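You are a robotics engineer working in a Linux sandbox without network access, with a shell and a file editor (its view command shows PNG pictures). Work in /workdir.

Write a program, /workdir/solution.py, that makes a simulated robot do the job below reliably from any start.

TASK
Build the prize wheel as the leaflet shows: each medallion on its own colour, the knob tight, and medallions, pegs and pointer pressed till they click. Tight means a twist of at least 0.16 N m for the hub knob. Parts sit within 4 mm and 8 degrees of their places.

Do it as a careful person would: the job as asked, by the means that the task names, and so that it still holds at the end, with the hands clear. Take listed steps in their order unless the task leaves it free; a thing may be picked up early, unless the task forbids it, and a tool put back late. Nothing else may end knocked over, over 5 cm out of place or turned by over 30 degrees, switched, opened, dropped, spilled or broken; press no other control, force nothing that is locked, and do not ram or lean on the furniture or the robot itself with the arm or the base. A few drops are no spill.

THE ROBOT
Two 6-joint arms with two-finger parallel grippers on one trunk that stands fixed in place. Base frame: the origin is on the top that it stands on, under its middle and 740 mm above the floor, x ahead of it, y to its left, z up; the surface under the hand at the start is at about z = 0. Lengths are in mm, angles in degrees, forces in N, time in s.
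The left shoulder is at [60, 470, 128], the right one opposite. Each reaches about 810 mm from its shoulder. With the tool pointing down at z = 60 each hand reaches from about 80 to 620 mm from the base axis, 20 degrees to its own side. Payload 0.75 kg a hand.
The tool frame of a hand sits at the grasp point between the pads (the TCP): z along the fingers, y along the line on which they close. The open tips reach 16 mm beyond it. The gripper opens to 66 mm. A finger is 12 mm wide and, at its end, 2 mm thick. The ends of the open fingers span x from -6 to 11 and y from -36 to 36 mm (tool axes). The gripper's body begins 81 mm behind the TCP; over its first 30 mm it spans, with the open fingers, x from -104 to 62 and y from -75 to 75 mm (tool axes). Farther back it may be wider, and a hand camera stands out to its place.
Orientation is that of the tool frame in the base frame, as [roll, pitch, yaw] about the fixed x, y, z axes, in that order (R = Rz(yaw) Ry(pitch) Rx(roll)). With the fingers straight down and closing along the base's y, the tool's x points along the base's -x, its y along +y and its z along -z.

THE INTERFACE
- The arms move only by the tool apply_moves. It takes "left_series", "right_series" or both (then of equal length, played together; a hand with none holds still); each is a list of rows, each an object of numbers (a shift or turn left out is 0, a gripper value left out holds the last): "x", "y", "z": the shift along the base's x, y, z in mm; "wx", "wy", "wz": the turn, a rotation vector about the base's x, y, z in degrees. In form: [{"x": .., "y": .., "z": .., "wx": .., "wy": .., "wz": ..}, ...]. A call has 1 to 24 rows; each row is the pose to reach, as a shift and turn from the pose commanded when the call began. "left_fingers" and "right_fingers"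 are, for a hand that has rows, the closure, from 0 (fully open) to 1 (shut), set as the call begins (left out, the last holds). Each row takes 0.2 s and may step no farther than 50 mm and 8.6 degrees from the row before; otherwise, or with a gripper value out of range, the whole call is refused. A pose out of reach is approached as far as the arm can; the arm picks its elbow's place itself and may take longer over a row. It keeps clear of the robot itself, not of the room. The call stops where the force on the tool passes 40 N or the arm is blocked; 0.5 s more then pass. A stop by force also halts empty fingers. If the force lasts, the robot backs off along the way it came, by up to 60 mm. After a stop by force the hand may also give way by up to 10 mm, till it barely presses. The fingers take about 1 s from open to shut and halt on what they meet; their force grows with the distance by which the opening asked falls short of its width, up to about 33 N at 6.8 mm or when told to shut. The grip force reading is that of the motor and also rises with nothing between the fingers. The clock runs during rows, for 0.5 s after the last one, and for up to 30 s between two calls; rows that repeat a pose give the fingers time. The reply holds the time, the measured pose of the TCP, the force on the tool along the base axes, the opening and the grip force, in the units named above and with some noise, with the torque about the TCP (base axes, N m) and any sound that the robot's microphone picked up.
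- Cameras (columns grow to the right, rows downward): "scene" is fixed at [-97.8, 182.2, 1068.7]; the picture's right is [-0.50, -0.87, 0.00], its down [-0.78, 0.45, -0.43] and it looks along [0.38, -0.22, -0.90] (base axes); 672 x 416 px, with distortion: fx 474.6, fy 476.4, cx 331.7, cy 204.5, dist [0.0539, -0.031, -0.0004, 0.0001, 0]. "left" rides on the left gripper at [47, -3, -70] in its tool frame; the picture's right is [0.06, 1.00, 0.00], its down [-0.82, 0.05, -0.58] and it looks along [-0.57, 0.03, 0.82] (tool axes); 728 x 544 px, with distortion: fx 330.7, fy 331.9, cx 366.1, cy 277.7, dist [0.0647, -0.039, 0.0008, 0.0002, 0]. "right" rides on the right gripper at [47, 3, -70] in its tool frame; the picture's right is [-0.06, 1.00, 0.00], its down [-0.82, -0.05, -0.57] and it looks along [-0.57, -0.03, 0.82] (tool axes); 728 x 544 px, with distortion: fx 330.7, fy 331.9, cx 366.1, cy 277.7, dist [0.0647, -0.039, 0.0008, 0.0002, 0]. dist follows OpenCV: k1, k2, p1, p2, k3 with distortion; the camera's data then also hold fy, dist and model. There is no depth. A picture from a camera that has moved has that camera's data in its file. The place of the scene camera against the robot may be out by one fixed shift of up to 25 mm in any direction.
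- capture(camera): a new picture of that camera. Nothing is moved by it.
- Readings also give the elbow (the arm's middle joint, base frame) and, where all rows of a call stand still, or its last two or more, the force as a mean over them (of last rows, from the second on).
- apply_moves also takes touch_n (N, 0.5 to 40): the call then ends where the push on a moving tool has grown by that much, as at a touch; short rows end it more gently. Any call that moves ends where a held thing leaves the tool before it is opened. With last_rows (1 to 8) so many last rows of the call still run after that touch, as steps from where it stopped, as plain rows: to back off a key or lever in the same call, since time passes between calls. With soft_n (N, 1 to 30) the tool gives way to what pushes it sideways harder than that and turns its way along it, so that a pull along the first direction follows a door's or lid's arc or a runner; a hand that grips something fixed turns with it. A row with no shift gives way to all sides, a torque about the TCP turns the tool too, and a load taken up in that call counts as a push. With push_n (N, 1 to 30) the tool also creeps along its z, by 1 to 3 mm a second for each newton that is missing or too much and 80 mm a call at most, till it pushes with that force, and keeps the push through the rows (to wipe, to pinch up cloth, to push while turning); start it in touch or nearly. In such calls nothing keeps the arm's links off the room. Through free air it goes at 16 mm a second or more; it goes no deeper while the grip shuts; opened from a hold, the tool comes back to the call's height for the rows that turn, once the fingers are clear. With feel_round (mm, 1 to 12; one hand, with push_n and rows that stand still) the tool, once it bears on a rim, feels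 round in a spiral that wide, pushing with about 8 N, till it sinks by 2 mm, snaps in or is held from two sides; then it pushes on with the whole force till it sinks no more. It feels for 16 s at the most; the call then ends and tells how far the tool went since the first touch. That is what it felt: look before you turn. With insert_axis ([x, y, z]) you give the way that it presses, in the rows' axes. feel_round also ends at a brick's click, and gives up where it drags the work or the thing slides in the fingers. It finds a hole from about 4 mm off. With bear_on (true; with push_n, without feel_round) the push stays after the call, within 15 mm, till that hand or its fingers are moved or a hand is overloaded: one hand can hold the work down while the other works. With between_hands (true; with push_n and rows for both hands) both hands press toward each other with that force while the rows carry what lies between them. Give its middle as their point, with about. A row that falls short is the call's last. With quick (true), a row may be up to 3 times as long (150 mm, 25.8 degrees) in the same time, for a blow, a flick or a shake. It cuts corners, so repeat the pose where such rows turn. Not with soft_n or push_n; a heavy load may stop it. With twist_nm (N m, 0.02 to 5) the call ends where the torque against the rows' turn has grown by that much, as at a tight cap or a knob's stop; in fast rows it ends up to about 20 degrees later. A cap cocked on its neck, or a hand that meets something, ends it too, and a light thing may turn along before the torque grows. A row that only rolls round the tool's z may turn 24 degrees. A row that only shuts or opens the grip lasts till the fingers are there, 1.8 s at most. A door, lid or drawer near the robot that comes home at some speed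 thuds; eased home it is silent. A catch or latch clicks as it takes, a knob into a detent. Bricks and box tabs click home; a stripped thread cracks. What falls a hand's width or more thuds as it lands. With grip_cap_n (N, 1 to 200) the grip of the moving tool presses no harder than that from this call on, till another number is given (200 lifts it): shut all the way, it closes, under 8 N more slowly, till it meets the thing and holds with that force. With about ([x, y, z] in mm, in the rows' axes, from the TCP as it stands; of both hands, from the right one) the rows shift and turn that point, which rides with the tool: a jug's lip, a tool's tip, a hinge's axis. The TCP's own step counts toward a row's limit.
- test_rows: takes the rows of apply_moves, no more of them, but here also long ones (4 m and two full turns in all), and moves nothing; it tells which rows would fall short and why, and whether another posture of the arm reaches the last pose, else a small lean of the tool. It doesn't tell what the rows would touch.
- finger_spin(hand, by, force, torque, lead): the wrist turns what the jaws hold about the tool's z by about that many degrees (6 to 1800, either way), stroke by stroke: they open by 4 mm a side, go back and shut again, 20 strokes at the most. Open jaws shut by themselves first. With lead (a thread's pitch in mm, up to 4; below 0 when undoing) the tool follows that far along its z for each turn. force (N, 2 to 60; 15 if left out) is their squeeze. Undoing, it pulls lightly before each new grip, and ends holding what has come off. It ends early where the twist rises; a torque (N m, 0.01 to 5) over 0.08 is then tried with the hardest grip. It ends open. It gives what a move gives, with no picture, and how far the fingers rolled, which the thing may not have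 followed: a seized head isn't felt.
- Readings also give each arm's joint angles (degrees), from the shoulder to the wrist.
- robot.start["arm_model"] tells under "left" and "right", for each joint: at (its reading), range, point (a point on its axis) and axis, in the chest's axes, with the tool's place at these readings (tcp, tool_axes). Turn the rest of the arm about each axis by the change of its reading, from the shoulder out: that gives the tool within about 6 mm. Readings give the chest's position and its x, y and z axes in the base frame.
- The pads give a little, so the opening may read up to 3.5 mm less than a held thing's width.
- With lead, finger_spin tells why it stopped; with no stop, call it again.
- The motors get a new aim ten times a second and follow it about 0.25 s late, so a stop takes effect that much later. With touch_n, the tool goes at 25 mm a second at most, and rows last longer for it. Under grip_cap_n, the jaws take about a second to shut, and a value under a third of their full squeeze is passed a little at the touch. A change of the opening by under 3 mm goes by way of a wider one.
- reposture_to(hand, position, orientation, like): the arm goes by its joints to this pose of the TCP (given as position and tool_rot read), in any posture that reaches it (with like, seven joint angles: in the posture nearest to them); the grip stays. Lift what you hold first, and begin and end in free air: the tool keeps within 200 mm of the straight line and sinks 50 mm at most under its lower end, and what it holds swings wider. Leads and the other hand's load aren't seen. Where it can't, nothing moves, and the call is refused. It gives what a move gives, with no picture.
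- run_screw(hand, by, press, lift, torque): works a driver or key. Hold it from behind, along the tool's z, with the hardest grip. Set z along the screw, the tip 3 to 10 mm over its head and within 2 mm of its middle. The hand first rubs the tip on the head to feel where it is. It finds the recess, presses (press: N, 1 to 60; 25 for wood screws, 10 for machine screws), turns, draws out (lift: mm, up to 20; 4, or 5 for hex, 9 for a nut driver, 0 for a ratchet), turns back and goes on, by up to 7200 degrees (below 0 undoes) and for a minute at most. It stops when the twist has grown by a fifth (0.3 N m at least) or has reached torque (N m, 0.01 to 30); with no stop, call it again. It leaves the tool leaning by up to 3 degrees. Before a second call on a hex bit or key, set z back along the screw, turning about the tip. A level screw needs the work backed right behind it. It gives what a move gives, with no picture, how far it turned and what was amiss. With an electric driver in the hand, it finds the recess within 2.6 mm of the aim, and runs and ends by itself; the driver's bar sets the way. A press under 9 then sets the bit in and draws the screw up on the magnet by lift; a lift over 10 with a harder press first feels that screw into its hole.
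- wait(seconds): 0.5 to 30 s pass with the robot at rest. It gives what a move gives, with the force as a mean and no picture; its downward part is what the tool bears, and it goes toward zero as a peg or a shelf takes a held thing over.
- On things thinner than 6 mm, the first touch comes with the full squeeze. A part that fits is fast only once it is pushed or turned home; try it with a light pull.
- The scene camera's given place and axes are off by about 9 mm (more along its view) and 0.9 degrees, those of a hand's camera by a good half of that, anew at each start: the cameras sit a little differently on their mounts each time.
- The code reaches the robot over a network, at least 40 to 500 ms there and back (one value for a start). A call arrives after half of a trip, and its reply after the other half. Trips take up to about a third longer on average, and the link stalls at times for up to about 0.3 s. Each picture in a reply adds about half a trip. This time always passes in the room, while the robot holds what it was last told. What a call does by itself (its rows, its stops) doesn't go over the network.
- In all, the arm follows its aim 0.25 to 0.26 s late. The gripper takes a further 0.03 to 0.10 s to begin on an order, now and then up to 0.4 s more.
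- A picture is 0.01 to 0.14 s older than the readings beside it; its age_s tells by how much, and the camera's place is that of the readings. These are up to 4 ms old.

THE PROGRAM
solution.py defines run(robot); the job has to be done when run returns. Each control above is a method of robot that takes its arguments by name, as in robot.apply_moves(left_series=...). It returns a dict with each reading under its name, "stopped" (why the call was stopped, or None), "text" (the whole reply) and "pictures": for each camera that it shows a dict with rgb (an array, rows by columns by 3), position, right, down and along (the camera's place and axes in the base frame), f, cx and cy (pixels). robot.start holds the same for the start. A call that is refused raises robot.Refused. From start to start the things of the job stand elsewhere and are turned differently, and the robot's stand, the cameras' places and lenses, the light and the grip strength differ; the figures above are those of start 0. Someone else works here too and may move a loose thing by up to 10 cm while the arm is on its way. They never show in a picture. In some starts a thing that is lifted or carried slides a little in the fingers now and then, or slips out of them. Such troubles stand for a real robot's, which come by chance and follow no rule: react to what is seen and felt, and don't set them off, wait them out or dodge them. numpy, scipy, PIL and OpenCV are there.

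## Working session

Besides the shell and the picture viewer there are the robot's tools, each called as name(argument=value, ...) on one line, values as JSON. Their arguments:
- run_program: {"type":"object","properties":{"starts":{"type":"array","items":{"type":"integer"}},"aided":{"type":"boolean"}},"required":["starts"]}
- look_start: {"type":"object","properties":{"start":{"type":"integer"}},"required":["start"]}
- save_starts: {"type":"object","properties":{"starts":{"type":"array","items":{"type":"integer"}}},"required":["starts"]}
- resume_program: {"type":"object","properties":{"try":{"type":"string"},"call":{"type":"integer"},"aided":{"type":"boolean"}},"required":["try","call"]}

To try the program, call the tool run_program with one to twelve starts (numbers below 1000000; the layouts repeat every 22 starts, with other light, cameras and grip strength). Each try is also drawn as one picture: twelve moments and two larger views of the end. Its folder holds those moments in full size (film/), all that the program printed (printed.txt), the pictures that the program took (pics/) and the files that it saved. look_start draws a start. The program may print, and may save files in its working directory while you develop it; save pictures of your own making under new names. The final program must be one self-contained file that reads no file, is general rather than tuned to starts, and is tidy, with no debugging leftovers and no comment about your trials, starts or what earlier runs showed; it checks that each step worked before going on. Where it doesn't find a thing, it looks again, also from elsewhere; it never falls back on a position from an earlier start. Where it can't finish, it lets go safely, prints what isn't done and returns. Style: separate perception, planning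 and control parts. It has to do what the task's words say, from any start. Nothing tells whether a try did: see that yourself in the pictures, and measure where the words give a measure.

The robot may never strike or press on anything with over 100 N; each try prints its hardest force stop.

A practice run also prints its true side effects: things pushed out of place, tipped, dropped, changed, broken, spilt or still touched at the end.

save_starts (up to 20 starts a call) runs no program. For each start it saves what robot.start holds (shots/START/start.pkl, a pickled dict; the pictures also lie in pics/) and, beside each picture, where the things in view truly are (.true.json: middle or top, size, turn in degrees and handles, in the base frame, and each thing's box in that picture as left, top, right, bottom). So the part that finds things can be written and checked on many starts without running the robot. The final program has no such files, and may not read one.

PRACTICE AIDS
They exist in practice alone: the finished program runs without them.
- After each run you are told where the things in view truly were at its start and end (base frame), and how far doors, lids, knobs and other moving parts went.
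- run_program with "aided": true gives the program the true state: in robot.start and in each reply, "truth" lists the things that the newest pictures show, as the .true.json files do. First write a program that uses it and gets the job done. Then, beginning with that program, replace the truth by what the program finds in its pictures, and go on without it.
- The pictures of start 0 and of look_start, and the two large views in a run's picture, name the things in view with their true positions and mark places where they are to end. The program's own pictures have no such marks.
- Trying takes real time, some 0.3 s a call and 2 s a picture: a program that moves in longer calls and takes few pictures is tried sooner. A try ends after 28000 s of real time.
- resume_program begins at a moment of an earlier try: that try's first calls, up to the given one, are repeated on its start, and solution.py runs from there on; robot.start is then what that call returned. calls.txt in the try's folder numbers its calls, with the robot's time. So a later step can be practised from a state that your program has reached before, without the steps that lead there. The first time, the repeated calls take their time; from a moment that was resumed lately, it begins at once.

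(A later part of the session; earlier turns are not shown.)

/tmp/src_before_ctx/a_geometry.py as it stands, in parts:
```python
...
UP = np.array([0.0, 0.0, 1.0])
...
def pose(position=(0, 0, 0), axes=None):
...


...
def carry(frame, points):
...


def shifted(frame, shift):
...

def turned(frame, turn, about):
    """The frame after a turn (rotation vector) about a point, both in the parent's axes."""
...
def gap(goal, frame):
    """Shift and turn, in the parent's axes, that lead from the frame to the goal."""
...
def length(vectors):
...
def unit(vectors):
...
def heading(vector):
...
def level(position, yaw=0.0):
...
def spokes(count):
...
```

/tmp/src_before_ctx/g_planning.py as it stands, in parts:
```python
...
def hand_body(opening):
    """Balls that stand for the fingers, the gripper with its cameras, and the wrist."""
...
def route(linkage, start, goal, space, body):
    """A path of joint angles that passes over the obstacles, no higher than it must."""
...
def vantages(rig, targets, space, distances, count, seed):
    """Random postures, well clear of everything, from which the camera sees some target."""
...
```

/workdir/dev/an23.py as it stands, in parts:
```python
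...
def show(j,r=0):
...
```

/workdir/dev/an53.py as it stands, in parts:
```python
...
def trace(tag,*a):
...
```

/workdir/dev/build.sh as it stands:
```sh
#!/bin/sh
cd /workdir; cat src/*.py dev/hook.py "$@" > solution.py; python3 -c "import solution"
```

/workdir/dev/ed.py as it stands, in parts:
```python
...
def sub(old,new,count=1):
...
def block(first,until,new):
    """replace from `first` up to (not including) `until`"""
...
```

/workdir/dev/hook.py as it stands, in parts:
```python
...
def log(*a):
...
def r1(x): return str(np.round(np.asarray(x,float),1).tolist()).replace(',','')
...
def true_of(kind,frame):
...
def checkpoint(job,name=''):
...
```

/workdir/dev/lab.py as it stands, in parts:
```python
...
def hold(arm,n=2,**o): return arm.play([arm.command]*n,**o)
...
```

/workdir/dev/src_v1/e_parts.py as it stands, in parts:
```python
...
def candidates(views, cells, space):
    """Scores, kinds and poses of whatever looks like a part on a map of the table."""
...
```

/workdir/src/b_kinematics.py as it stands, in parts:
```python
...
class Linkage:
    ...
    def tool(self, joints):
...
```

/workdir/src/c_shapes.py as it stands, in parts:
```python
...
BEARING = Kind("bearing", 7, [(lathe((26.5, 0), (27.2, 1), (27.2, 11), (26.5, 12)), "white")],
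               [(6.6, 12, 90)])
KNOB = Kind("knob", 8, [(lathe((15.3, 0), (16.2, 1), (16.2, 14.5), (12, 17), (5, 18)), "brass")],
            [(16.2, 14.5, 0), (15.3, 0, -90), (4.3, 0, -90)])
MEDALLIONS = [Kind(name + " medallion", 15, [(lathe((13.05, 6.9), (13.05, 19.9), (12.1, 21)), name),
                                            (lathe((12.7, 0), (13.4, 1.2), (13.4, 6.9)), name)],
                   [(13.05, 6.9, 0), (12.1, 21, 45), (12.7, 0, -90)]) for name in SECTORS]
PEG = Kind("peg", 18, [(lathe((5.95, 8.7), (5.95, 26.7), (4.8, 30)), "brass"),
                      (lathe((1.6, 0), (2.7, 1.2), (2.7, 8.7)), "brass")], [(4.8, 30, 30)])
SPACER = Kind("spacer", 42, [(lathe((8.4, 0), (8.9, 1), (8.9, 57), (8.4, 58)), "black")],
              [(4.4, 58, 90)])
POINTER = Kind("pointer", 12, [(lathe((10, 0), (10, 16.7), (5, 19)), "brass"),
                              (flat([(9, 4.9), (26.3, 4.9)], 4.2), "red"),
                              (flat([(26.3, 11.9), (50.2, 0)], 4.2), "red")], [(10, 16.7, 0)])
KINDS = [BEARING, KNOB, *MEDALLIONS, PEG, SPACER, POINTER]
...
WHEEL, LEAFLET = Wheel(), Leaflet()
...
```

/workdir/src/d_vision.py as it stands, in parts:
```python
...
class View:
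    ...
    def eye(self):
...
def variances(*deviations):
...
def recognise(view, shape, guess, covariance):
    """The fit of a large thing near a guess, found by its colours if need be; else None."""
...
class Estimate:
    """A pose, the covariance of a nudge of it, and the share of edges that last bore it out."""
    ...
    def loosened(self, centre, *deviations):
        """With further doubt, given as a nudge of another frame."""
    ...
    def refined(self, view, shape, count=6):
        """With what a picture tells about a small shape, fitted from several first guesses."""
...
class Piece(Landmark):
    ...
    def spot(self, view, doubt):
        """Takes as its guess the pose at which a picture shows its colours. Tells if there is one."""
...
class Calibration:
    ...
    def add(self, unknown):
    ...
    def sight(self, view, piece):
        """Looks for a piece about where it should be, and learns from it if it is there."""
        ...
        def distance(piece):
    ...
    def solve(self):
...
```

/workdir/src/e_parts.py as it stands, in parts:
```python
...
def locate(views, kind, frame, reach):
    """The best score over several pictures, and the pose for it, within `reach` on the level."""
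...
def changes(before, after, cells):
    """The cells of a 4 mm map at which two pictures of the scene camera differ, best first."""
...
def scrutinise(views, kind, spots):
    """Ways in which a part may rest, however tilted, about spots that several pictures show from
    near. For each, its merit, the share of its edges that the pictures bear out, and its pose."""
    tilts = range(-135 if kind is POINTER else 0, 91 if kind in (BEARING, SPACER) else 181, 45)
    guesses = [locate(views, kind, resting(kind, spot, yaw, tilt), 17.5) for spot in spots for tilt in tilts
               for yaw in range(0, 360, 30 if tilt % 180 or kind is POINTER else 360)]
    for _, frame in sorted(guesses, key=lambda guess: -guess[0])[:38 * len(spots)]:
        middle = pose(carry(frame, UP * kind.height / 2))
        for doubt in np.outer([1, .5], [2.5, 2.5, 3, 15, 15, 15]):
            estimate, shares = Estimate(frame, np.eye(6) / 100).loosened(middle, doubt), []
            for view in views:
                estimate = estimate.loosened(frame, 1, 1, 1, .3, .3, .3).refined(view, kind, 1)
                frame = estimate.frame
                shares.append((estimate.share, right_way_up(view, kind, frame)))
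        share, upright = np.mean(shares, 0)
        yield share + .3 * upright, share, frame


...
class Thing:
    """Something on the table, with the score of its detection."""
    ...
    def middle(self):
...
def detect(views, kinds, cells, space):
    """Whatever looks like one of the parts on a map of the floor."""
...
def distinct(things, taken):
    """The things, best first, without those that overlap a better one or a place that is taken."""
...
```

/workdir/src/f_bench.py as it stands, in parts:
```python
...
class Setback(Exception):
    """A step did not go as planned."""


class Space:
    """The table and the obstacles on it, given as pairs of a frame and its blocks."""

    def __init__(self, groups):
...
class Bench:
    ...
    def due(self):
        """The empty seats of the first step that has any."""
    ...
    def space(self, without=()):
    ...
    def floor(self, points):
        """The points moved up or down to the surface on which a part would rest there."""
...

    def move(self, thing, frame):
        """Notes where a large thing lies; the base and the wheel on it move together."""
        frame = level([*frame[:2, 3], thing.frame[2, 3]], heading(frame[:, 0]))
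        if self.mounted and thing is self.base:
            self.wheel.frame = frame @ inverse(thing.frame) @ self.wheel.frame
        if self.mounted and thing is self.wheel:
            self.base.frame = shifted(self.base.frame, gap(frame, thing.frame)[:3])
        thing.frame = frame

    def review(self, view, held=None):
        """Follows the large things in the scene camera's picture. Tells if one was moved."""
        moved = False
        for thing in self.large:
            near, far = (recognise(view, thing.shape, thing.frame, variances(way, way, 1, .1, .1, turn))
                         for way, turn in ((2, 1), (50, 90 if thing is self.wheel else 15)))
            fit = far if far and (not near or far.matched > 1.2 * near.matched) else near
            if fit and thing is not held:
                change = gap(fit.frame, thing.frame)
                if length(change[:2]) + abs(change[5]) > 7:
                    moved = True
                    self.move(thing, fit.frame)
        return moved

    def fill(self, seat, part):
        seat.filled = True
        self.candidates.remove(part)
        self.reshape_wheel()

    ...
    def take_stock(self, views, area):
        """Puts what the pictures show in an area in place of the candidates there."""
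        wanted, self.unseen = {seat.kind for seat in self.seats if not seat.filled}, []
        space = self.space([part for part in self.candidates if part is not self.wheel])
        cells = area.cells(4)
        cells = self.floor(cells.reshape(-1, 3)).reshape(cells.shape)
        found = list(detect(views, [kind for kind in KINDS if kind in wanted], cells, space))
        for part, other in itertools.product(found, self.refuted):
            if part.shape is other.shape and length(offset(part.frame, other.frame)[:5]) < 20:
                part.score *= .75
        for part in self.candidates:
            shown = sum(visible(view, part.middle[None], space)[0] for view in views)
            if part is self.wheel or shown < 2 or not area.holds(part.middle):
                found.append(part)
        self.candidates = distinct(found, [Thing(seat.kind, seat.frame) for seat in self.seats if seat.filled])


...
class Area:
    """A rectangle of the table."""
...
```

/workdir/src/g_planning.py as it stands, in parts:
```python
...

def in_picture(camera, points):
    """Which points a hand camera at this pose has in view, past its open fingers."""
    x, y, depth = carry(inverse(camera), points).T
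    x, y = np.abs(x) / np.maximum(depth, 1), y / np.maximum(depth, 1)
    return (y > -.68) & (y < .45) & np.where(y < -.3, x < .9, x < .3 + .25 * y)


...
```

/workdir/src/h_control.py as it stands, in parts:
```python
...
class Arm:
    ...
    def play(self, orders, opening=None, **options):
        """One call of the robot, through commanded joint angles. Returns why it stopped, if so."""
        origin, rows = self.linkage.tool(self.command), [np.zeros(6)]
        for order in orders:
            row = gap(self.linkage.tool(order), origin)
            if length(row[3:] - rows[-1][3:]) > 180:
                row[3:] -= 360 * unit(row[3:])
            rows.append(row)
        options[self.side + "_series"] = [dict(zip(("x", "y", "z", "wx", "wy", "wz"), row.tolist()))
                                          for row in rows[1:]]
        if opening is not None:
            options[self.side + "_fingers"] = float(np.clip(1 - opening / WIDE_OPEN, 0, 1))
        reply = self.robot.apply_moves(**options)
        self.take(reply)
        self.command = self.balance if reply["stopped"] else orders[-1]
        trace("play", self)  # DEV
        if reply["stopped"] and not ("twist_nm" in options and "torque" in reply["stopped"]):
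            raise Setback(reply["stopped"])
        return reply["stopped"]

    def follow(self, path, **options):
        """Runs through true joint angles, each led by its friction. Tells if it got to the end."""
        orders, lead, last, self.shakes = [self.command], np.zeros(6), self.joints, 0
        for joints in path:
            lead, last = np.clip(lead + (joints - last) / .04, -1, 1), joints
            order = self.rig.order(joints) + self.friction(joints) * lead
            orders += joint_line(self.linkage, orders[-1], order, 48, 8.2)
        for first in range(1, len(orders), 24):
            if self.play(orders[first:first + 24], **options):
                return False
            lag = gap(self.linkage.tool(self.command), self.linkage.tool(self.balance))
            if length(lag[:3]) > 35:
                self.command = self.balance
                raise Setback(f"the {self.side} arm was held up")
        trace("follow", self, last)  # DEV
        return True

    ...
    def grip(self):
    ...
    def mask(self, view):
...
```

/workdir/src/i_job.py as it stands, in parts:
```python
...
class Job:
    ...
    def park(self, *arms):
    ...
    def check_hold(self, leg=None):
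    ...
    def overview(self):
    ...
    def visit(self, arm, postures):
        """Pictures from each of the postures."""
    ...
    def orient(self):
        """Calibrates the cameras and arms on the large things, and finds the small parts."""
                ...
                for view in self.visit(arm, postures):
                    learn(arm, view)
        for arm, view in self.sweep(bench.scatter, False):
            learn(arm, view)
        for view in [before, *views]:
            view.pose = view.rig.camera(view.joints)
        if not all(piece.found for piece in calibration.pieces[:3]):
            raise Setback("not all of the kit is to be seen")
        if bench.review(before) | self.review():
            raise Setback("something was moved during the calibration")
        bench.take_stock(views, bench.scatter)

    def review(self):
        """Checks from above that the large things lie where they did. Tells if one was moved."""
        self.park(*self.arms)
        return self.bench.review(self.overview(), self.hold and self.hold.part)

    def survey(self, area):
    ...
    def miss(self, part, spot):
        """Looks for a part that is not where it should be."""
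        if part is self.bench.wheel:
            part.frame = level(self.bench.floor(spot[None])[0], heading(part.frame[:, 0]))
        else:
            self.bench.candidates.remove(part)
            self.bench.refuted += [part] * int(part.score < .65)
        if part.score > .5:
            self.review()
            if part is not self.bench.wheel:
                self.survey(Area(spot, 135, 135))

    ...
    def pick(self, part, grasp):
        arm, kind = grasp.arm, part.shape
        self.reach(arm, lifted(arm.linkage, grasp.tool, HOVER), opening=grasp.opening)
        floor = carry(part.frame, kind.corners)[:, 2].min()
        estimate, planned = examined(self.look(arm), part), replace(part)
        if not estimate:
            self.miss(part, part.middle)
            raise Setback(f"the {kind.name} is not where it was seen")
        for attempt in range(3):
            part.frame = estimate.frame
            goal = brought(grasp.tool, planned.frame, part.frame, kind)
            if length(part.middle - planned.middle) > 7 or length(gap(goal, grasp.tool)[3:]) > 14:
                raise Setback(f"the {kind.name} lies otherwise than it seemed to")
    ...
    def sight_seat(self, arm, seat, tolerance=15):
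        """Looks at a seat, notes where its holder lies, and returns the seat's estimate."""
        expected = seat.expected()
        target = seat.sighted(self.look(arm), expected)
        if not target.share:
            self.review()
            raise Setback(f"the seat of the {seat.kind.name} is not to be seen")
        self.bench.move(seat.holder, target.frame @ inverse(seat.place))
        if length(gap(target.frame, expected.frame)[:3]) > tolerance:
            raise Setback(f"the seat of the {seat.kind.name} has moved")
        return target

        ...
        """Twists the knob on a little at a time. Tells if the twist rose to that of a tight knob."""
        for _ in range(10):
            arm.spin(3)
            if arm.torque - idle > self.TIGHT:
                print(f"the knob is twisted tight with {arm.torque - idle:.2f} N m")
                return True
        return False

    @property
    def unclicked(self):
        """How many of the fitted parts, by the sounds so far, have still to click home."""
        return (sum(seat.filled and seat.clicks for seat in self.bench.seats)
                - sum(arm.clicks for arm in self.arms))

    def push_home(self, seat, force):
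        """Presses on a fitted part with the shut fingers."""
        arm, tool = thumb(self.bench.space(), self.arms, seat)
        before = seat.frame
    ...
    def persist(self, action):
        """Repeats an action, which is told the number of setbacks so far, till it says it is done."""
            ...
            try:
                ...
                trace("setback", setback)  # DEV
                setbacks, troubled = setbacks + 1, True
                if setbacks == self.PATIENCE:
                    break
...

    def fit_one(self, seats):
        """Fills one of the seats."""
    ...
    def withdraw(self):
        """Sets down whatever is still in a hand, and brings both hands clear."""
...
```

```bash
cd /workdir; grep -c "passed its limit" runs/04*/log.txt | grep -v ':0'; grep -h -A2 "left the tool" runs/04*/log.txt | cut -c1-260; ls runs | tail -22
```

```text
runs/042_start24/log.txt:22
runs/042_start25/log.txt:2
runs/042_start26/log.txt:24
#355 l 2  t 612.0 [131.1 -48.7 66.8] f [0.9 -0.6 1.6] tq 0.01 op 0.0 ['stopped in row 1 (left hand): the held thing left the tool; the commanded pose is now the measured one']
SETBACK #355 stopped in row 1 (left hand): the held thing left the tool; the commanded pose is now the measured one
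#356 l 1  t 612.7 [131.1 -48.6 66.8] f [0.9 -2.5 0.9] tq 0.03 op 0.0 
#357 l 5  t 614.3 [131.1 -47.3 113.7] f [0.8 -1.6 -4.6] tq -0.04 op 0.0 
--
#368 l 17  t 629.7 [183.8 15.4 132.8] f [-4.0 10.5 -3.5] tq 0.1 op 0.0 ['stopped in row 9 (left hand): the held thing left the tool; the commanded pose is now the measured one']
SETBACK #368 stopped in row 9 (left hand): the held thing left the tool; the commanded pose is now the measured one
#369 l 1  t 630.5 [182.8 14.4 133.0] f [-3.5 12.0 -2.0] tq 0.1 op 0.0 
#370 l 4 {'fingers': 0.18} t 632.4 [182.9 13.1 133.2] f [-0.5 3.0 0.7] tq 0.11 op 54.2 
--
#241 r 24  t 539.4 [285.4 -475.4 142.4] f [6.4 -1.9 1.0] tq 0.11 op 0.0 ['stopped in row 9 (right hand): the held thing left the tool; the commanded pose is now the measured one']
#242 r 1  t 540.5 [284.0 -474.6 142.8] f [6.8 -1.1 0.3] tq 0.12 op 0.0 
#243 r 4 {'fingers': 0.36} t 543.0 [284.2 -473.9 142.5] f [7.7 -1.7 0.1] tq 0.13 op 42.2 
041_start43
042_start24
042_start25
042_start26
042_start29
042_start37
042_start45
042_start49
042_start62
043_start103
043_start108
044_start24
044_start25
044_start26
045_start49
046_start49
047_start2
047_start37
047_start51
047_start52
047_start57
047_start6
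```

```bash
cd /workdir; cat > /tmp/e.py <<'EOF'
exec(open('dev/ed.py').read())
sub('''    """A step did not go as planned."""
''','''    """A step did not go as planned."""


class Obstruction(Setback):
    """An arm ran into something."""
''')
sub('''            raise Setback(reply["stopped"])''','''            raise (Setback if "left the tool" in reply["stopped"] else Obstruction)(reply["stopped"])''')
sub('''raise Setback(f"the {self.side} arm was held up")''','''raise Obstruction(f"the {self.side} arm was held up")''')
sub('''                setbacks, troubled = setbacks + 1, True
                if setbacks == self.PATIENCE:''','''                setbacks, troubled = setbacks + (3 if isinstance(setback, Obstruction) else 1), True
                if setbacks >= self.PATIENCE:''')
sub('''def in_picture(camera, points):''','''def all_round(rig, spot, space, distances, seed):
    """Up to four postures that show a spot freely, from sides as different as can be."""
    postures, chosen = vantages(rig, [spot], space, distances, 60, seed), []
    sights = [unit((rig.linkage.tool(joints) @ rig.mount)[:3, 3] - spot) for joints in postures]
    hidden = [space.distance(spot + np.outer(range(15, 120, 8), sight)).min() < 4 for sight in sights]
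    for _ in postures[:4]:
        alike = [max((sight @ sights[index] for index in chosen), default=sight[2]) for sight in sights]
        chosen.append(np.argmin(np.add(alike, np.multiply(hidden, .3))))
    return [postures[index] for index in chosen]


def in_picture(camera, points):''')
sub('''    def move(self, thing, frame):''','''    def floor_map(self, area):
        cells = area.cells(4)
        return self.floor(cells.reshape(-1, 3)).reshape(cells.shape)

    def move(self, thing, frame):''')
sub('''        cells = area.cells(4)
        cells = self.floor(cells.reshape(-1, 3)).reshape(cells.shape)
        found = list(detect(views, [kind for kind in KINDS if kind in wanted], cells, space))''','''        found = list(detect(views, [kind for kind in KINDS if kind in wanted], self.floor_map(area), space))''')
sub('''        self.candidates = distinct(found, [Thing(seat.kind, seat.frame) for seat in self.seats if seat.filled])
''','''        self.candidates = distinct(found, self.fitted)

    def adopt(self, views, kind, spot):
        """Adds the stray part that close pictures of a spot show. Tells if there is one."""
        floors = np.unique(self.floor(spot + spokes(8) * 10)[:, 2])
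        ways = scrutinise(views, kind, [np.r_[spot[:2], floor] for floor in floors])
        for merit, frame in sorted(ways, key=lambda way: -way[0]):
            part = Thing(kind, frame)
            if merit > .6 and self.is_new(part) and (frame[2, 2] < -.7 or locate(views, kind, frame, 0)[0] > .3):
                trace("adopt", part, merit)  # DEV
                self.candidates = distinct([part, *self.candidates], [])
                return True
        return False

    def is_new(self, part):
        known = self.fitted + [other for other in self.parts if other.score > .55]
        return all(length(part.middle - other.middle) > other.shape.radius + 4 for other in known)
''')
sub('''        yield share + .3 * upright, share, frame''','''        yield share + .3 * upright, frame''')
sub('''    near. For each, its merit, the share of its edges that the pictures bear out, and its pose."""''','''    near. For each, its merit (chiefly the share of its edges that are seen) and its pose."""''')
sub('''    @property
    def parts(self):''','''    @property
    def fitted(self):
        return [Thing(seat.kind, seat.frame) for seat in self.seats if seat.filled]

    @property
    def parts(self):''')
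block('''        """Follows the large things in the scene camera's picture.''','''    def fill(''','''        """Follows the large things in the scene camera's picture. Returns those that were moved."""
        moved = []
        for thing in self.large:
            near, far = (recognise(view, thing.shape, thing.frame, variances(way, way, 1, .1, .1, turn))
                         for way, turn in ((2, 1), (50, 90 if thing is self.wheel else 15)))
            fit = far if far and (not near or far.matched > 1.2 * near.matched) else near
            if fit and thing is not held:
                change = gap(fit.frame, thing.frame)
                if length(change[:2]) + abs(change[5]) > 7:
                    moved.append(thing)
                    self.move(thing, fit.frame)
        return moved

    def relocate(self, views, thing):
        """Follows the base or the wheel in a hand's pictures. The loose wheel may lie tilted."""
        loose = thing is self.wheel and not self.mounted
        doubt = variances(40, 40, (12, 8, 8) if loose else (1, .5, .5), 60 if thing is self.wheel else 15)
        fits = filter(None, (recognise(view, thing.shape, thing.frame, doubt) for view in views))
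        fit = max(fits, key=lambda fit: fit.matched, default=None)
        if fit and loose:
            thing.frame = fit.frame
        elif fit:
            self.move(thing, fit.frame)

''')
sub('''        if bench.review(before) | self.review():
''','''        moved = bench.review(before) + self.review()
        if any(piece.found and thing in moved for thing, piece in zip(bench.large, calibration.pieces)):
''')
sub('''lie where they did. Tells if one was moved."""''','''lie where they did. Returns those that don't."""')
block('''    lying = abs(part.frame[2, 2]) < .9
''','''class Hold:''','''    lying, reversed_ = abs(part.frame[2, 2]) < .9, part.frame[2, 2] < -.7
    turns = range(-20, 21, 10) if lying or part.shape is POINTER else [0]
    score, frame = max((locate([view], part.shape, turned(part.frame, UP * turn, part.middle), 10)
                        for turn in turns), key=lambda option: option[0])
    if reversed_ and part.shape in MEDALLIONS:  # its colour hardly shows
        score, frame = .4, part.frame
    tilt = 7 if lying else 1
    guess = Estimate(frame, np.eye(6) / 100).loosened(
        pose(carry(frame, UP * part.shape.height / 2)), 1.5, 1.5, 1.2, tilt, tilt, 7)
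    estimate = guess.refined(view, part.shape, 10)
    trace("examined", part, view, score, estimate)  # DEV
    return estimate if score > .35 and score + estimate.share > .85 else None


'''.replace('reversed_','inverted'))
block('''    def miss(self, part, spot):''','''    # ----- Handling''','''    def inspect(self, spot, distances):
        """Pictures of a spot from several sides, taken by the nearer hand."""
        arm = min(self.arms, key=lambda arm: length(spot - arm.linkage.shoulder))
        postures = all_round(arm.rig, spot + 10 * UP, self.bench.space(), distances, next(self.seeds))
        trace("inspect", spot.round(), len(postures))  # DEV
        return [arm.mask(view) for view in self.visit(arm, postures)]

    def seek(self, thing):
        """Looks for the base or the wheel, from above and then from near."""
        self.review()
        self.bench.relocate(self.inspect(thing.frame[:3, 3], (260, 340)), thing)

    def leads(self, part, spot):
        """Ever less likely places of a part that has got away near a spot."""
        bench = self.bench
        self.review()
        changed = changes(self.before, self.overview(), bench.floor_map(bench.table))
        yield from changed[length((changed - part.middle)[:, :2]) > 15][:3]
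        yield bench.floor(spot[None])[0]
        known = bench.parts
        self.survey(Area(spot, 135, 135))
        for other in bench.parts:
            if other.shape is part.shape and all(length(other.middle - old.middle) > 8 for old in known):
                other.score = min(other.score, .55)
                yield bench.floor(other.middle[None])[0]

    def miss(self, part, spot):
        """Looks for a part that is not where it should be."""
        bench = self.bench
        if part is bench.wheel:
            part.frame = level(bench.floor(spot[None])[0], heading(part.frame[:, 0]))
            return self.seek(part)
        bench.candidates.remove(part)
        bench.refuted += [part] * int(part.score < .65)
        for lead in self.leads(part, spot) if part.score > .55 else ():
            if bench.adopt(self.inspect(lead, (150, 230)), part.shape, lead):
                break

''')
sub('''            self.review()
            raise Setback(f"the seat of the {seat.kind.name} is not to be seen")''','''            self.seek(seat.holder)
            raise Setback(f"the seat of the {seat.kind.name} is not to be seen")''')
sub('''        arm, seat, target = leg.give.arm, leg.stop.seat, None
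''','''        arm, seat, target = leg.give.arm, leg.stop.seat, None
        if not self.hold:  # against this picture, a part that gets away will stand out
            self.park(*self.arms)
            self.before = self.overview()
''')
sub('self.bench = self.scene = self.hold = None','self.bench = self.scene = self.before = self.hold = None')
sub('''    elif tag=='sink':''','''    elif tag=='adopt': p,m=a; log('  ADOPT',p.shape.name,'%.2f'%m,r1(p.middle),r1(p.frame[:3,2]),true_of(p.shape,p.frame))
    elif tag=='sink':''')
EOF
python3 /tmp/e.py; grep -n "visit" src/i_job.py
```

```text
66:    def visit(self, arm, postures):
79:                for view in self.visit(arm, cover(arm.rig, cells[nearer == index], space, next(self.seeds))):
105:                for view in self.visit(arm, postures):  File "/tmp/e.py", line 158
    elif tag=='sink':''')
                     ^
SyntaxError: unterminated triple-quoted string literal (detected at line 158)
```

```bash
cd /workdir; python3 - <<'EOF'
s=open('/tmp/e.py').read()
inside=False
for i,l in enumerate(s.split('\n'),1):
    if l.startswith(('sub(','block(')) and inside: print('open before',i,l[:60]); break
    inside^=l.count("'''")%2==1
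EOF
```

```text
open before 92 block('''    lying = abs(part.frame[2, 2]) < .9
```

```bash
cd /workdir; sed -n 86,92p /tmp/e.py | cut -c1-200
```

```text
''')
sub('''        if bench.review(before) | self.review():
''','''        moved = bench.review(before) + self.review()
        if any(piece.found and thing in moved for thing, piece in zip(bench.large, calibration.pieces)):
''')
sub('''lie where they did. Tells if one was moved."""''','''lie where they did. Returns those that don't."""')
block('''    lying = abs(part.frame[2, 2]) < .9
```

```bash
cd /workdir; python3 - <<'EOF'
s=open('/tmp/e.py').read()
s=s.replace('''Returns those that don't."""')''','''Returns those that don't."""\'\'\')''')
open('/tmp/e.py','w').write(s)
EOF
python3 /tmp/e.py && cat > dev/x13.py <<'EOF'
MAXSB=60
def drop(job,rng):
    arm=job.hold.arm; tool=arm.tool; goal=None; target=job.bench.base.frame[:3,3]
    for share in (.9,.6,.4,.2,.05):
        goal=goal if goal is not None else arm.linkage.solve(shifted(tool,(target-tool[:3,3])*[share,share,0]+UP*rng.uniform(40,70)),5)
    if goal is None: goal=arm.rest
    path=route(arm.linkage,arm.joints,goal,job.bench.space([job.hold.part]),np.vstack([hand_body(round(arm.opening)),job.hold.load]))
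    k=rng.integers(0,max(len(path)*2//3,1))*(rng.random()<.7)
    if k: arm.follow(path[:k])
    log('DROP',SPY.n,job.hold.part.shape.name,r1(arm.tip)); print('DROP',job.hold.part.shape.name)
    arm.play([arm.command]*2,opening=min(arm.opening+8,66)); arm.follow(path[k:k+3]); arm.grip(); job.check_hold()
_main=main
def main(job):
    rng=np.random.default_rng(int(job.arms[0].readings[1]*1000)%1000); _pick=Job.pick
    B=VARIANT(job)
    left={SPACER:2,POINTER:4} if B else {BEARING:1,WHEEL:1,KNOB:1,**{MEDALLIONS[i]:1 for i in rng.permutation(6)[:4]}}
    def pick(self,part,grasp):
        _pick(self,part,grasp)
        if left.get(part.shape) and part.frame[2,2]>.9: left[part.shape]-=1; drop(self,rng)
    Job.pick=pick
    global UNTIL
    UNTIL=lambda job: job.bench.due[0].kind is PEG
    if B:
        job.persist(lambda s: job.orient() or True); b=job.bench
        for step in b.steps[5:]: checkpoint(job); job.fit_one(step)
        job.withdraw()
    else: _main(job)
def VARIANT(job):
    w=[t for t in SPY.all if t['name']=='wheel base'][0]['centre']; return w[1]>70 and w[0]<330
EOF
dev/build.sh dev/x13.py
```

```text
(no output)
```

run_program(starts=[6,19,526,559,544,3,5,13], aided=true)

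```text
start 6: the program ran to its end; ended at 4336 s after 2204 calls; force stops 0; side effects: none; picture: runs/052_start6/film.png
truly, at the start (base frame, mm): wheel base middle [368.0, 43.0, 45.0], turned -87.0 degrees; nylon bearing middle [363.0, -352.0, 10.0], turned -90.0 degrees; prize wheel middle [353.0, 342.0, 20.0], turned -99.0 degrees; long spacer middle [397.0, -228.0, 33.0], turned -127.0 degrees; red medallion middle [432.0, -463.0, 11.0], turned -12.0 degrees; yellow medallion middle [430.0, -179.0, 15.0], turned 14.0 degrees; green medallion middle [497.0, -196.0, 11.0], turned 29.0 degrees; blue medallion middle [516.0, -374.0, 11.0], turned 68.0 degrees; white medallion middle [142.0, -230.0, 11.0], turned -21.0 degrees; hub knob middle [237.0, -467.0, 9.0], turned -124.0 degrees; black medallion middle [140.0, -140.0, 11.0], turned -151.0 degrees; brass peg middle [280.0, -303.0, 19.0], turned -9.0 degrees; brass peg middle [273.0, -354.0, 19.0], turned -84.0 degrees; brass peg middle [272.0, -266.0, 10.0], turned -89.0 degrees; brass peg middle [431.0, -282.0, 19.0], turned 73.0 degrees; brass peg middle [521.0, -259.0, 15.0], turned 156.0 degrees
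truly, at the end (base frame, mm): wheel base middle [367.0, 54.0, 45.0], turned -87.0 degrees; nylon bearing middle [435.0, -84.0, 31.0], turned -106.0 degrees; prize wheel middle [353.0, 342.0, 20.0], turned -99.0 degrees; long spacer middle [301.0, -230.0, 23.0], turned -174.0 degrees; red medallion middle [432.0, -463.0, 11.0], turned -12.0 degrees; yellow medallion middle [375.0, -215.0, 28.0], turned -8.0 degrees; green medallion middle [497.0, -196.0, 11.0], turned 29.0 degrees; blue medallion middle [516.0, -374.0, 11.0], turned 68.0 degrees; white medallion middle [142.0, -230.0, 11.0], turned -21.0 degrees; hub knob middle [237.0, -467.0, 9.0], turned -124.0 degrees; black medallion middle [140.0, -140.0, 11.0], turned -151.0 degrees; brass peg middle [292.0, -264.0, 17.0], turned -173.0 degrees; brass peg middle [269.0, -317.0, 13.0], turned 1.0 degrees; brass peg middle [274.0, -214.0, 21.0], turned -78.0 degrees; brass peg middle [395.0, -235.0, 19.0], turned -9.0 degrees; brass peg middle [521.0, -259.0, 15.0], turned 156.0 degrees
DROP bearing
setback: the bearing is not in the hand
   at 146
setback: the right hand does not get to its place
   at 173
setback: the bearing is not in the hand
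   at 188
setback: no bearing is to be seen
   at 472
setback: the bearing is not where it was seen
   at 718
setback: no bearing is to be seen
   at 931
setback: no bearing is to be seen
   at 1147
setback: no bearing is to be seen
   at 1348
setback: the bearing is not where it was seen
   at 1553
setback: the bearing is not where it was seen
   at 1767
setback: the bearing is not where it was seen
   at 1981
setback: no bearing is to be seen
   at 2202
gave up: too many setbacks
['a bearing is not fitted', 'a wheel is not fitted', 'a knob is not fitted', 'a red medallion is not fitted', 'a yellow medallion is not fitted', 'a green medallion is not fitted', 'a blue medallion is not fitted', 'a white medallion is not fitted', 'a black medallion is not fitted', 'a peg is not fitted', 'a peg is not fitted', 'a peg is not fitted', 'a peg is not fitted', 'a peg is not fitted', 'a peg is not fitted', 'a spacer is not fitted', 'a pointer is not fitted', 'the knob is not tight']
DONE
calls 2204 real 5121 robot 3747 cpu 975 mem 344

start 19: the program ran to its end; ended at 2070 s after 1040 calls; force stops 0; side effects: none; picture: runs/052_start19/film.png
truly, at the start (base frame, mm): wheel base middle [371.0, 99.0, 45.0], turned -90.0 degrees; nylon bearing middle [290.0, -387.0, 6.0], turned -116.0 degrees; prize wheel middle [365.0, 381.0, 20.0], turned -55.0 degrees; long spacer middle [179.0, -158.0, 29.0], turned 100.0 degrees; red medallion middle [347.0, -166.0, 15.0], turned 107.0 degrees; yellow medallion middle [161.0, -299.0, 11.0], turned -146.0 degrees; green medallion middle [450.0, -195.0, 15.0], turned -91.0 degrees; blue medallion middle [333.0, -88.0, 15.0], turned -47.0 degrees; white medallion middle [445.0, -147.0, 15.0], turned 132.0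 degrees; hub knob middle [382.0, -429.0, 9.0], turned 161.0 degrees; black medallion middle [233.0, -235.0, 11.0], turned 132.0 degrees; brass peg middle [220.0, 5.0, 15.0], turned -105.0 degrees; brass peg middle [129.0, -228.0, 15.0], turned -122.0 degrees; brass peg middle [180.0, -202.0, 15.0], turned 129.0 degrees; brass peg middle [441.0, -392.0, 15.0], turned -103.0 degrees; brass peg middle [511.0, -180.0, 15.0], turned 137.0 degrees
truly, at the end (base frame, mm): wheel base middle [372.0, 99.0, 45.0], turned -90.0 degrees; prize wheel middle [372.0, 119.0, 50.0], turned -178.0 degrees; long spacer middle [179.0, -158.0, 29.0], turned 100.0 degrees; red medallion middle [317.0, 117.0, 53.0], turned 30.0 degrees; yellow medallion middle [346.0, 70.0, 53.0], turned 95.0 degrees; green medallion middle [401.0, 72.0, 53.0], turned 87.0 degrees; blue medallion middle [427.0, 121.0, 53.0], turned 57.0 degrees; white medallion middle [397.0, 168.0, 53.0], turned 163.0 degrees; hub knob middle [372.0, 119.0, 76.0], turned -87.0 degrees; black medallion middle [342.0, 166.0, 53.0], turned 78.0 degrees; brass peg middle [220.0, 5.0, 15.0], turned -105.0 degrees; brass peg middle [129.0, -228.0, 15.0], turned -122.0 degrees; brass peg middle [180.0, -202.0, 15.0], turned 129.0 degrees; brass peg middle [441.0, -392.0, 15.0], turned -103.0 degrees; brass peg middle [511.0, -180.0, 15.0], turned 137.0 degrees; brass peg middle [511.0, -237.0, 15.0], turned -167.0 degrees
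DROP bearing
setback: the bearing is not in the hand
   at 153
setback: stopped in row 8 (right hand): the held thing left the tool; the commanded pose is now the measured one
   at 199
setback: the wheel is not in the hand
   at 341
setback: stopped in row 1 (left hand): the held thing left the tool; the commanded pose is now the measured one
   at 342
DROP wheel
setback: the wheel is not in the hand
   at 379
DROP knob
setback: the knob is not in the hand
   at 461
the knob is twisted tight with 0.49 N m
DROP blue medallion
setback: the blue medallion is not in the hand
   at 649
DROP white medallion
setback: the white medallion is not in the hand
   at 736
DROP green medallion
setback: the green medallion is not in the hand
   at 834
DROP black medallion
setback: the black medallion is not in the hand
   at 914
HALTED
calls 1040 real 2695 robot 2079 cpu 297 mem 322

start 526: the program ran to its end; ended at 1746 s after 849 calls; force stops 0; side effects: none; picture: runs/052_start526/film.png
truly, at the start (base frame, mm): wheel base middle [358.0, 90.0, 45.0], turned -90.0 degrees; nylon bearing middle [458.0, -409.0, 6.0], turned -120.0 degrees; prize wheel middle [379.0, 399.0, 20.0], turned -58.0 degrees; long spacer middle [508.0, -26.0, 29.0], turned 14.0 degrees; red medallion middle [339.0, -196.0, 15.0], turned 43.0 degrees; yellow medallion middle [502.0, 83.0, 11.0], turned 5.0 degrees; green medallion middle [316.0, -426.0, 11.0], turned 9.0 degrees; blue medallion middle [518.0, -229.0, 11.0], turned 136.0 degrees; white medallion middle [573.0, -266.0, 11.0], turned 22.0 degrees; hub knob middle [147.0, -68.0, 9.0], turned 10.0 degrees; black medallion middle [511.0, -78.0, 11.0], turned -70.0 degrees; brass peg middle [440.0, -146.0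, 19.0], turned -164.0 degrees; brass peg middle [227.0, -395.0, 15.0], turned 141.0 degrees; brass peg middle [222.0, -264.0, 6.0], turned 90.0 degrees; brass peg middle [438.0, -107.0, 19.0], turned -93.0 degrees; brass peg middle [398.0, -280.0, 19.0], turned 133.0 degrees
truly, at the end (base frame, mm): wheel base middle [358.0, 90.0, 45.0], turned -90.0 degrees; prize wheel middle [358.0, 110.0, 50.0], turned 64.0 degrees; long spacer middle [508.0, -26.0, 29.0], turned 14.0 degrees; red medallion middle [382.0, 160.0, 53.0], turned -92.0 degrees; yellow medallion middle [327.0, 156.0, 53.0], turned 159.0 degrees; green medallion middle [303.0, 106.0, 53.0], turned 34.0 degrees; blue medallion middle [334.0, 61.0, 53.0], turned 172.0 degrees; white medallion middle [389.0, 65.0, 53.0], turned 49.0 degrees; hub knob middle [358.0, 110.0, 76.0], turned -19.0 degrees; black medallion middle [413.0, 114.0, 53.0], turned 122.0 degrees; brass peg middle [440.0, -146.0, 19.0], turned -164.0 degrees; brass peg middle [227.0, -395.0, 15.0], turned 141.0 degrees; brass peg middle [222.0, -264.0, 6.0], turned 90.0 degrees; brass peg middle [438.0, -107.0, 19.0], turned -93.0 degrees; brass peg middle [398.0, -280.0, 19.0], turned 133.0 degrees; brass peg middle [508.0, -280.0, 6.0], turned 91.0 degrees
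DROP bearing
setback: the bearing is not in the hand
   at 151
DROP wheel
setback: the wheel is not in the hand
   at 216
DROP knob
setback: the knob is not in the hand
   at 282
the knob is twisted tight with 0.37 N m
DROP red medallion
setback: the red medallion is not in the hand
   at 481
DROP black medallion
setback: the black medallion is not in the hand
   at 572
DROP white medallion
setback: the white medallion is not in the hand
   at 695
setback: the green medallion is not where it was seen
   at 761
DROP green medallion
setback: the green medallion is not in the hand
   at 777
HALTED
calls 849 real 2426 robot 1711 cpu 309 mem 317

start 559: the program ran to its end; ended at 2317 s after 1026 calls; force stops 0; side effects: none; picture: runs/052_start559/film.png
truly, at the start (base frame, mm): wheel base middle [358.0, 40.0, 45.0], turned -90.0 degrees; nylon bearing middle [525.0, -264.0, 6.0], turned -80.0 degrees; prize wheel middle [402.0, 326.0, 20.0], turned -65.0 degrees; long spacer middle [423.0, -185.0, 33.0], turned -31.0 degrees; red medallion middle [135.0, -229.0, 11.0], turned 104.0 degrees; yellow medallion middle [211.0, -148.0, 11.0], turned -112.0 degrees; green medallion middle [507.0, -172.0, 11.0], turned -48.0 degrees; blue medallion middle [342.0, -159.0, 15.0], turned -120.0 degrees; white medallion middle [507.0, -108.0, 11.0], turned -99.0 degrees; hub knob middle [206.0, -465.0, 9.0], turned -16.0 degrees; black medallion middle [380.0, -359.0, 15.0], turned 130.0 degrees; brass peg middle [321.0, -100.0, 7.0], turned 174.0 degrees; brass peg middle [516.0, -37.0, 15.0], turned -102.0 degrees; brass peg middle [524.0, -406.0, 15.0], turned 13.0 degrees; brass peg middle [513.0, -348.0, 15.0], turned -113.0 degrees; brass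 peg middle [373.0, -233.0, 19.0], turned 106.0 degrees
truly, at the end (base frame, mm): wheel base middle [357.0, 51.0, 45.0], turned -91.0 degrees; prize wheel middle [358.0, 72.0, 50.0], turned -120.0 degrees; long spacer middle [433.0, -164.0, 33.0], turned -29.0 degrees; red medallion middle [330.0, 24.0, 53.0], turned 1.0 degrees; yellow medallion middle [385.0, 24.0, 53.0], turned -116.0 degrees; white medallion middle [331.0, 119.0, 53.0], turned -154.0 degrees; hub knob middle [358.0, 71.0, 76.0], turned -146.0 degrees; black medallion middle [303.0, 72.0, 53.0], turned 56.0 degrees; brass peg middle [318.0, -89.0, 6.0], turned -90.0 degrees; brass peg middle [516.0, -37.0, 15.0], turned -102.0 degrees; brass peg middle [524.0, -406.0, 15.0], turned 13.0 degrees; brass peg middle [513.0, -348.0, 15.0], turned -113.0 degrees; brass peg middle [381.0, -231.0, 10.0], turned 174.0 degrees; brass peg middle [165.0, -275.0, 15.0], turned -13.0 degrees; red pointer middle [178.0, -359.0, 10.0], turned -93.0 degrees; fittings tray middle [374.0, -241.0, 7.0], turned -89.0 degrees
DROP bearing
setback: the bearing is not in the hand
   at 147
DROP wheel
setback: the wheel is not in the hand
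   at 214
setback: no hand can take the knob to its seat
   at 278
setback: the right hand does not get to its place
   at 289
setback: the knob is not in the hand
   at 324
DROP knob
setback: the knob is not in the hand
   at 491
setback: stopped in row 12 (left hand): the held thing left the tool; the commanded pose is now the measured one
   at 622
the knob is twisted tight with 0.45 N m
DROP yellow medallion
setback: the yellow medallion is not in the hand
   at 710
DROP white medallion
setback: the white medallion is not in the hand
   at 773
DROP black medallion
setback: the black medallion is not in the hand
   at 887
DROP red medallion
setback: the red medallion is not in the hand
   at 976
HALTED
calls 1026 real 3019 robot 2285 cpu 375 mem 314

start 544: the program ran to its end; ended at 1479 s after 662 calls; force stops 2, the hardest at 42 N; side effects: none; picture: runs/052_start544/film.png
truly, at the start (base frame, mm): wheel base middle [308.0, 88.0, 45.0], turned -89.0 degrees; nylon bearing middle [209.0, -393.0, 6.0], turned 113.0 degrees; prize wheel middle [308.0, 388.0, 20.0], turned -84.0 degrees; long spacer middle [137.0, -254.0, 29.0], turned -46.0 degrees; red medallion middle [114.0, -304.0, 11.0], turned -3.0 degrees; yellow medallion middle [271.0, -105.0, 15.0], turned -27.0 degrees; green medallion middle [77.0, -215.0, 11.0], turned 175.0 degrees; blue medallion middle [142.0, -103.0, 11.0], turned 90.0 degrees; white medallion middle [465.0, -146.0, 11.0], turned 52.0 degrees; hub knob middle [324.0, -208.0, 13.0], turned 171.0 degrees; black medallion middle [463.0, -248.0, 11.0], turned -41.0 degrees; brass peg middle [171.0, -107.0, 6.0], turned 89.0 degrees; brass peg middle [272.0, -429.0, 15.0], turned -76.0 degrees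; brass peg middle [356.0, -259.0, 19.0], turned 126.0 degrees; brass peg middle [439.0, -36.0, 15.0], turned 36.0 degrees; brass peg middle [441.0, -309.0, 15.0], turned 116.0 degrees
truly, at the end (base frame, mm): wheel base middle [308.0, 88.0, 45.0], turned -89.0 degrees; nylon bearing middle [209.0, -393.0, 6.0], turned 113.0 degrees; prize wheel middle [308.0, 388.0, 20.0], turned -84.0 degrees; long spacer middle [310.0, -15.0, 51.0], turned -56.0 degrees; red medallion middle [114.0, -317.0, 11.0], turned -5.0 degrees; yellow medallion middle [271.0, -105.0, 15.0], turned -27.0 degrees; green medallion middle [77.0, -215.0, 11.0], turned 175.0 degrees; blue medallion middle [142.0, -103.0, 11.0], turned 90.0 degrees; white medallion middle [465.0, -146.0, 11.0], turned 52.0 degrees; hub knob middle [324.0, -208.0, 13.0], turned 171.0 degrees; black medallion middle [463.0, -248.0, 11.0], turned -41.0 degrees; brass peg middle [171.0, -107.0, 6.0], turned 89.0 degrees; brass peg middle [272.0, -429.0, 15.0], turned -76.0 degrees; brass peg middle [356.0, -259.0, 19.0], turned 126.0 degrees; brass peg middle [439.0, -36.0, 15.0], turned 36.0 degrees; brass peg middle [441.0, -309.0, 15.0], turned 116.0 degrees
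DROP spacer
setback: the spacer is not in the hand
   at 141
setback: stopped in row 5 (right hand): the force on the tool passed its limit at 42 N (the readings are from after the stop); the commanded pose is now the measured one
   at 171
setback: stopped in row 5 (right hand): the force on the tool passed its limit at 40 N (the readings are from after the stop); the commanded pose is now the measured one
   at 208
DROP spacer
setback: the spacer is not in the hand
   at 313
DROP pointer
setback: the pointer is not in the hand
   at 381
DROP pointer
setback: the pointer is not in the hand
   at 444
DROP pointer
setback: the pointer is not in the hand
   at 536
DROP pointer
setback: the pointer is not in the hand
   at 572
DONE
calls 662 real 2120 robot 1259 cpu 418 mem 309

start 3: the program ran to its end; ended at 4208 s after 2138 calls; force stops 0; side effects: none; picture: runs/052_start3/film.png
truly, at the start (base frame, mm): wheel base middle [308.0, 90.0, 45.0], turned -90.0 degrees; nylon bearing middle [104.0, -197.0, 6.0], turned -117.0 degrees; prize wheel middle [356.0, 351.0, 20.0], turned -75.0 degrees; long spacer middle [120.0, -289.0, 29.0], turned 77.0 degrees; red medallion middle [183.0, -385.0, 11.0], turned -129.0 degrees; yellow medallion middle [466.0, -330.0, 11.0], turned 96.0 degrees; green medallion middle [454.0, -392.0, 11.0], turned -32.0 degrees; blue medallion middle [246.0, -252.0, 15.0], turned -169.0 degrees; white medallion middle [456.0, -14.0, 11.0], turned 53.0 degrees; hub knob middle [404.0, -278.0, 13.0], turned -123.0 degrees; black medallion middle [455.0, -181.0, 11.0], turned -79.0 degrees; brass peg middle [322.0, -231.0, 19.0], turned -89.0 degrees; brass peg middle [419.0, -196.0, 19.0], turned 101.0 degrees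; brass peg middle [466.0, -65.0, 15.0], turned 64.0 degrees; brass peg middle [458.0, -234.0, 15.0], turned -94.0 degrees; brass peg middle [371.0, -381.0, 15.0], turned -147.0 degrees
truly, at the end (base frame, mm): wheel base middle [308.0, 90.0, 45.0], turned -90.0 degrees; nylon bearing middle [104.0, -197.0, 6.0], turned -117.0 degrees; prize wheel middle [356.0, 351.0, 20.0], turned -75.0 degrees; long spacer middle [308.0, -12.0, 51.0], turned 119.0 degrees; red medallion middle [183.0, -385.0, 11.0], turned -129.0 degrees; yellow medallion middle [466.0, -330.0, 11.0], turned 96.0 degrees; green medallion middle [454.0, -392.0, 11.0], turned -32.0 degrees; blue medallion middle [246.0, -252.0, 15.0], turned -169.0 degrees; white medallion middle [456.0, -14.0, 11.0], turned 53.0 degrees; hub knob middle [404.0, -278.0, 13.0], turned -123.0 degrees; black medallion middle [455.0, -181.0, 11.0], turned -79.0 degrees; brass peg middle [322.0, -231.0, 19.0], turned -89.0 degrees; brass peg middle [419.0, -196.0, 19.0], turned 101.0 degrees; brass peg middle [466.0, -65.0, 15.0], turned 64.0 degrees; brass peg middle [458.0, -234.0, 15.0], turned -94.0 degrees; brass peg middle [371.0, -381.0, 15.0], turned -147.0 degrees
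DROP spacer
setback: the spacer is not in the hand
   at 146
setback: the spacer is not between the fingers
   at 172
DROP spacer
setback: the spacer is not in the hand
   at 244
setback: the spacer is not where it was seen
   at 285
DROP pointer
setback: the pointer is not in the hand
   at 387
DROP pointer
setback: the pointer is not in the hand
   at 421
setback: no pointer is to be seen
   at 678
setback: no pointer is to be seen
   at 891
setback: the right arm was held up
   at 1066
setback: no pointer is to be seen
   at 1277
setback: no pointer is to be seen
   at 1497
setback: no pointer is to be seen
   at 1715
setback: no pointer is to be seen
   at 1918
setback: no pointer is to be seen
   at 2138
Traceback (most recent call last):
  File "solution.py", line 2636, in run
    main(job); print('DONE')
    ~~~~^^^^^
  File "solution.py", line 2667, in main
    for step in b.steps[5:]: checkpoint(job); job.fit_one(step)
                                              ~~~~~~~~~~~^^^^^^
  File "solution.py", line 2491, in fit_one
    self.persist(advance)
    ~~~~~~~~~~~~^^^^^^^^^
  File "solution.py", line 2477, in persist
    raise Setback("too many setbacks")
<run_path>.Setback: too many setbacks

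calls 2138 real 4641 robot 3427 cpu 768 mem 339

start 5: the program ran to its end; ended at 2020 s after 962 calls; force stops 0; side effects: none; picture: runs/052_start5/film.png
truly, at the start (base frame, mm): wheel base middle [308.0, 90.0, 45.0], turned -90.0 degrees; nylon bearing middle [328.0, -412.0, 6.0], turned 49.0 degrees; prize wheel middle [324.0, 401.0, 20.0], turned -67.0 degrees; long spacer middle [274.0, -215.0, 33.0], turned -10.0 degrees; red medallion middle [276.0, -120.0, 15.0], turned 20.0 degrees; yellow medallion middle [482.0, -236.0, 11.0], turned 26.0 degrees; green medallion middle [134.0, -96.0, 11.0], turned -98.0 degrees; blue medallion middle [171.0, -349.0, 11.0], turned -51.0 degrees; white medallion middle [289.0, -169.0, 15.0], turned 162.0 degrees; hub knob middle [391.0, -130.0, 13.0], turned -30.0 degrees; black medallion middle [471.0, -143.0, 11.0], turned -140.0 degrees; brass peg middle [136.0, -221.0, 15.0], turned 109.0 degrees; brass peg middle [216.0, -210.0, 10.0], turned 149.0 degrees; brass peg middle [311.0, -253.0, 19.0], turned 61.0 degrees; brass peg middle [283.0, -295.0, 19.0], turned 86.0 degrees; brass peg middle [141.0, -290.0, 15.0], turned -33.0 degrees
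truly, at the end (base frame, mm): wheel base middle [308.0, 90.0, 45.0], turned -90.0 degrees; nylon bearing middle [328.0, -412.0, 6.0], turned 49.0 degrees; prize wheel middle [324.0, 401.0, 20.0], turned -67.0 degrees; long spacer middle [309.0, -12.0, 51.0], turned 33.0 degrees; red medallion middle [277.0, -120.0, 15.0], turned 20.0 degrees; yellow medallion middle [482.0, -236.0, 11.0], turned 26.0 degrees; green medallion middle [134.0, -96.0, 11.0], turned -98.0 degrees; blue medallion middle [171.0, -349.0, 11.0], turned -51.0 degrees; white medallion middle [290.0, -169.0, 15.0], turned 162.0 degrees; hub knob middle [392.0, -130.0, 13.0], turned -30.0 degrees; black medallion middle [471.0, -143.0, 11.0], turned -140.0 degrees; brass peg middle [136.0, -221.0, 15.0], turned 109.0 degrees; brass peg middle [217.0, -209.0, 10.0], turned 149.0 degrees; brass peg middle [312.0, -253.0, 19.0], turned 61.0 degrees; brass peg middle [284.0, -295.0, 19.0], turned 86.0 degrees; brass peg middle [141.0, -290.0, 15.0], turned -33.0 degrees
DROP spacer
setback: the spacer is not in the hand
   at 142
DROP spacer
setback: the spacer is not in the hand
   at 175
DROP pointer
setback: the pointer is not in the hand
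   at 266
DROP pointer
setback: the pointer is not in the hand
   at 346
DROP pointer
setback: the pointer is not in the hand
   at 423
DROP pointer
setback: the pointer is not in the hand
   at 470
setback: the pointer is not where it was seen
   at 757
setback: the right hand does not get to its place
   at 851
setback: the right hand does not get to its place
   at 864
setback: the right hand does not get to its place
   at 878
DONE
calls 962 real 2822 robot 1801 cpu 568 mem 322

start 13: the program ran to its end; ended at 290 s after 153 calls; force stops 0; side effects: none; picture: runs/052_start13/film.png
truly, at the start (base frame, mm): wheel base middle [258.0, 90.0, 45.0], turned -90.0 degrees; nylon bearing middle [31.0, -233.0, 6.0], turned 132.0 degrees; prize wheel middle [255.0, 389.0, 20.0], turned -80.0 degrees; long spacer middle [397.0, 150.0, 29.0], turned -8.0 degrees; red medallion middle [234.0, -431.0, 11.0], turned -96.0 degrees; yellow medallion middle [353.0, -129.0, 15.0], turned 178.0 degrees; green medallion middle [417.0, -389.0, 11.0], turned 164.0 degrees; blue medallion middle [409.0, -4.0, 11.0], turned -113.0 degrees; white medallion middle [201.0, -325.0, 15.0], turned -127.0 degrees; hub knob middle [297.0, -307.0, 13.0], turned 9.0 degrees; black medallion middle [399.0, 65.0, 11.0], turned 83.0 degrees; brass peg middle [125.0, -183.0, 15.0], turned 86.0 degrees; brass peg middle [178.0, -80.0, 19.0], turned -179.0 degrees; brass peg middle [88.0, -60.0, 15.0], turned -56.0 degrees; brass peg middle [289.0, -221.0, 19.0], turned -59.0 degrees; brass peg middle [416.0, -430.0, 15.0], turned -73.0 degrees
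truly, at the end (base frame, mm): wheel base middle [258.0, 90.0, 45.0], turned -90.0 degrees; nylon bearing middle [31.0, -233.0, 6.0], turned 132.0 degrees; prize wheel middle [255.0, 389.0, 20.0], turned -80.0 degrees; long spacer middle [398.0, 152.0, 29.0], turned -2.0 degrees; red medallion middle [234.0, -431.0, 11.0], turned -96.0 degrees; yellow medallion middle [353.0, -129.0, 15.0], turned 178.0 degrees; green medallion middle [417.0, -389.0, 11.0], turned 164.0 degrees; blue medallion middle [409.0, -4.0, 11.0], turned -113.0 degrees; white medallion middle [201.0, -325.0, 15.0], turned -127.0 degrees; hub knob middle [297.0, -307.0, 13.0], turned 9.0 degrees; black medallion middle [399.0, 65.0, 11.0], turned 83.0 degrees; brass peg middle [125.0, -183.0, 15.0], turned 86.0 degrees; brass peg middle [178.0, -80.0, 19.0], turned -179.0 degrees; brass peg middle [88.0, -60.0, 15.0], turned -56.0 degrees; brass peg middle [289.0, -221.0, 19.0], turned -59.0 degrees; brass peg middle [416.0, -430.0, 15.0], turned -73.0 degrees
DROP spacer
setback: the spacer is not in the hand
   at 146
  return _methods._mean(a, axis=axis, dtype=dtype,
  ret = ret.dtype.type(ret / rcount)
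.py", line 2467, in persist
    self.recover()
    ~~~~~~~~~~~~^^
  File "solution.py", line 2459, in recover
    self.miss(lost.part, lost.arm.tip)
    ~~~~~~~~~^^^^^^^^^^^^^^^^^^^^^^^^^
  File "solution.py", line 2164, in miss
    if bench.adopt(self.inspect(lead, (150, 230)), part.shape, lead):
       ~~~~~~~~~~~^^^^^^^^^^^^^^^^^^^^^^^^^^^^^^^^^^^^^^^^^^^^^^^^^^
  File "solution.py", line 1295, in adopt
    for merit, frame in sorted(ways, key=lambda way: -way[0]):
                        ~~~~~~^^^^^^^^^^^^^^^^^^^^^^^^^^^^^^^
  File "solution.py", line 1012, in scrutinise
    share, upright = np.mean(shares, 0)
    ^^^^^^^^^^^^^^
TypeError: cannot unpack non-iterable numpy.float64 object

calls 153 real 538 robot 286 cpu 73 mem 313
```

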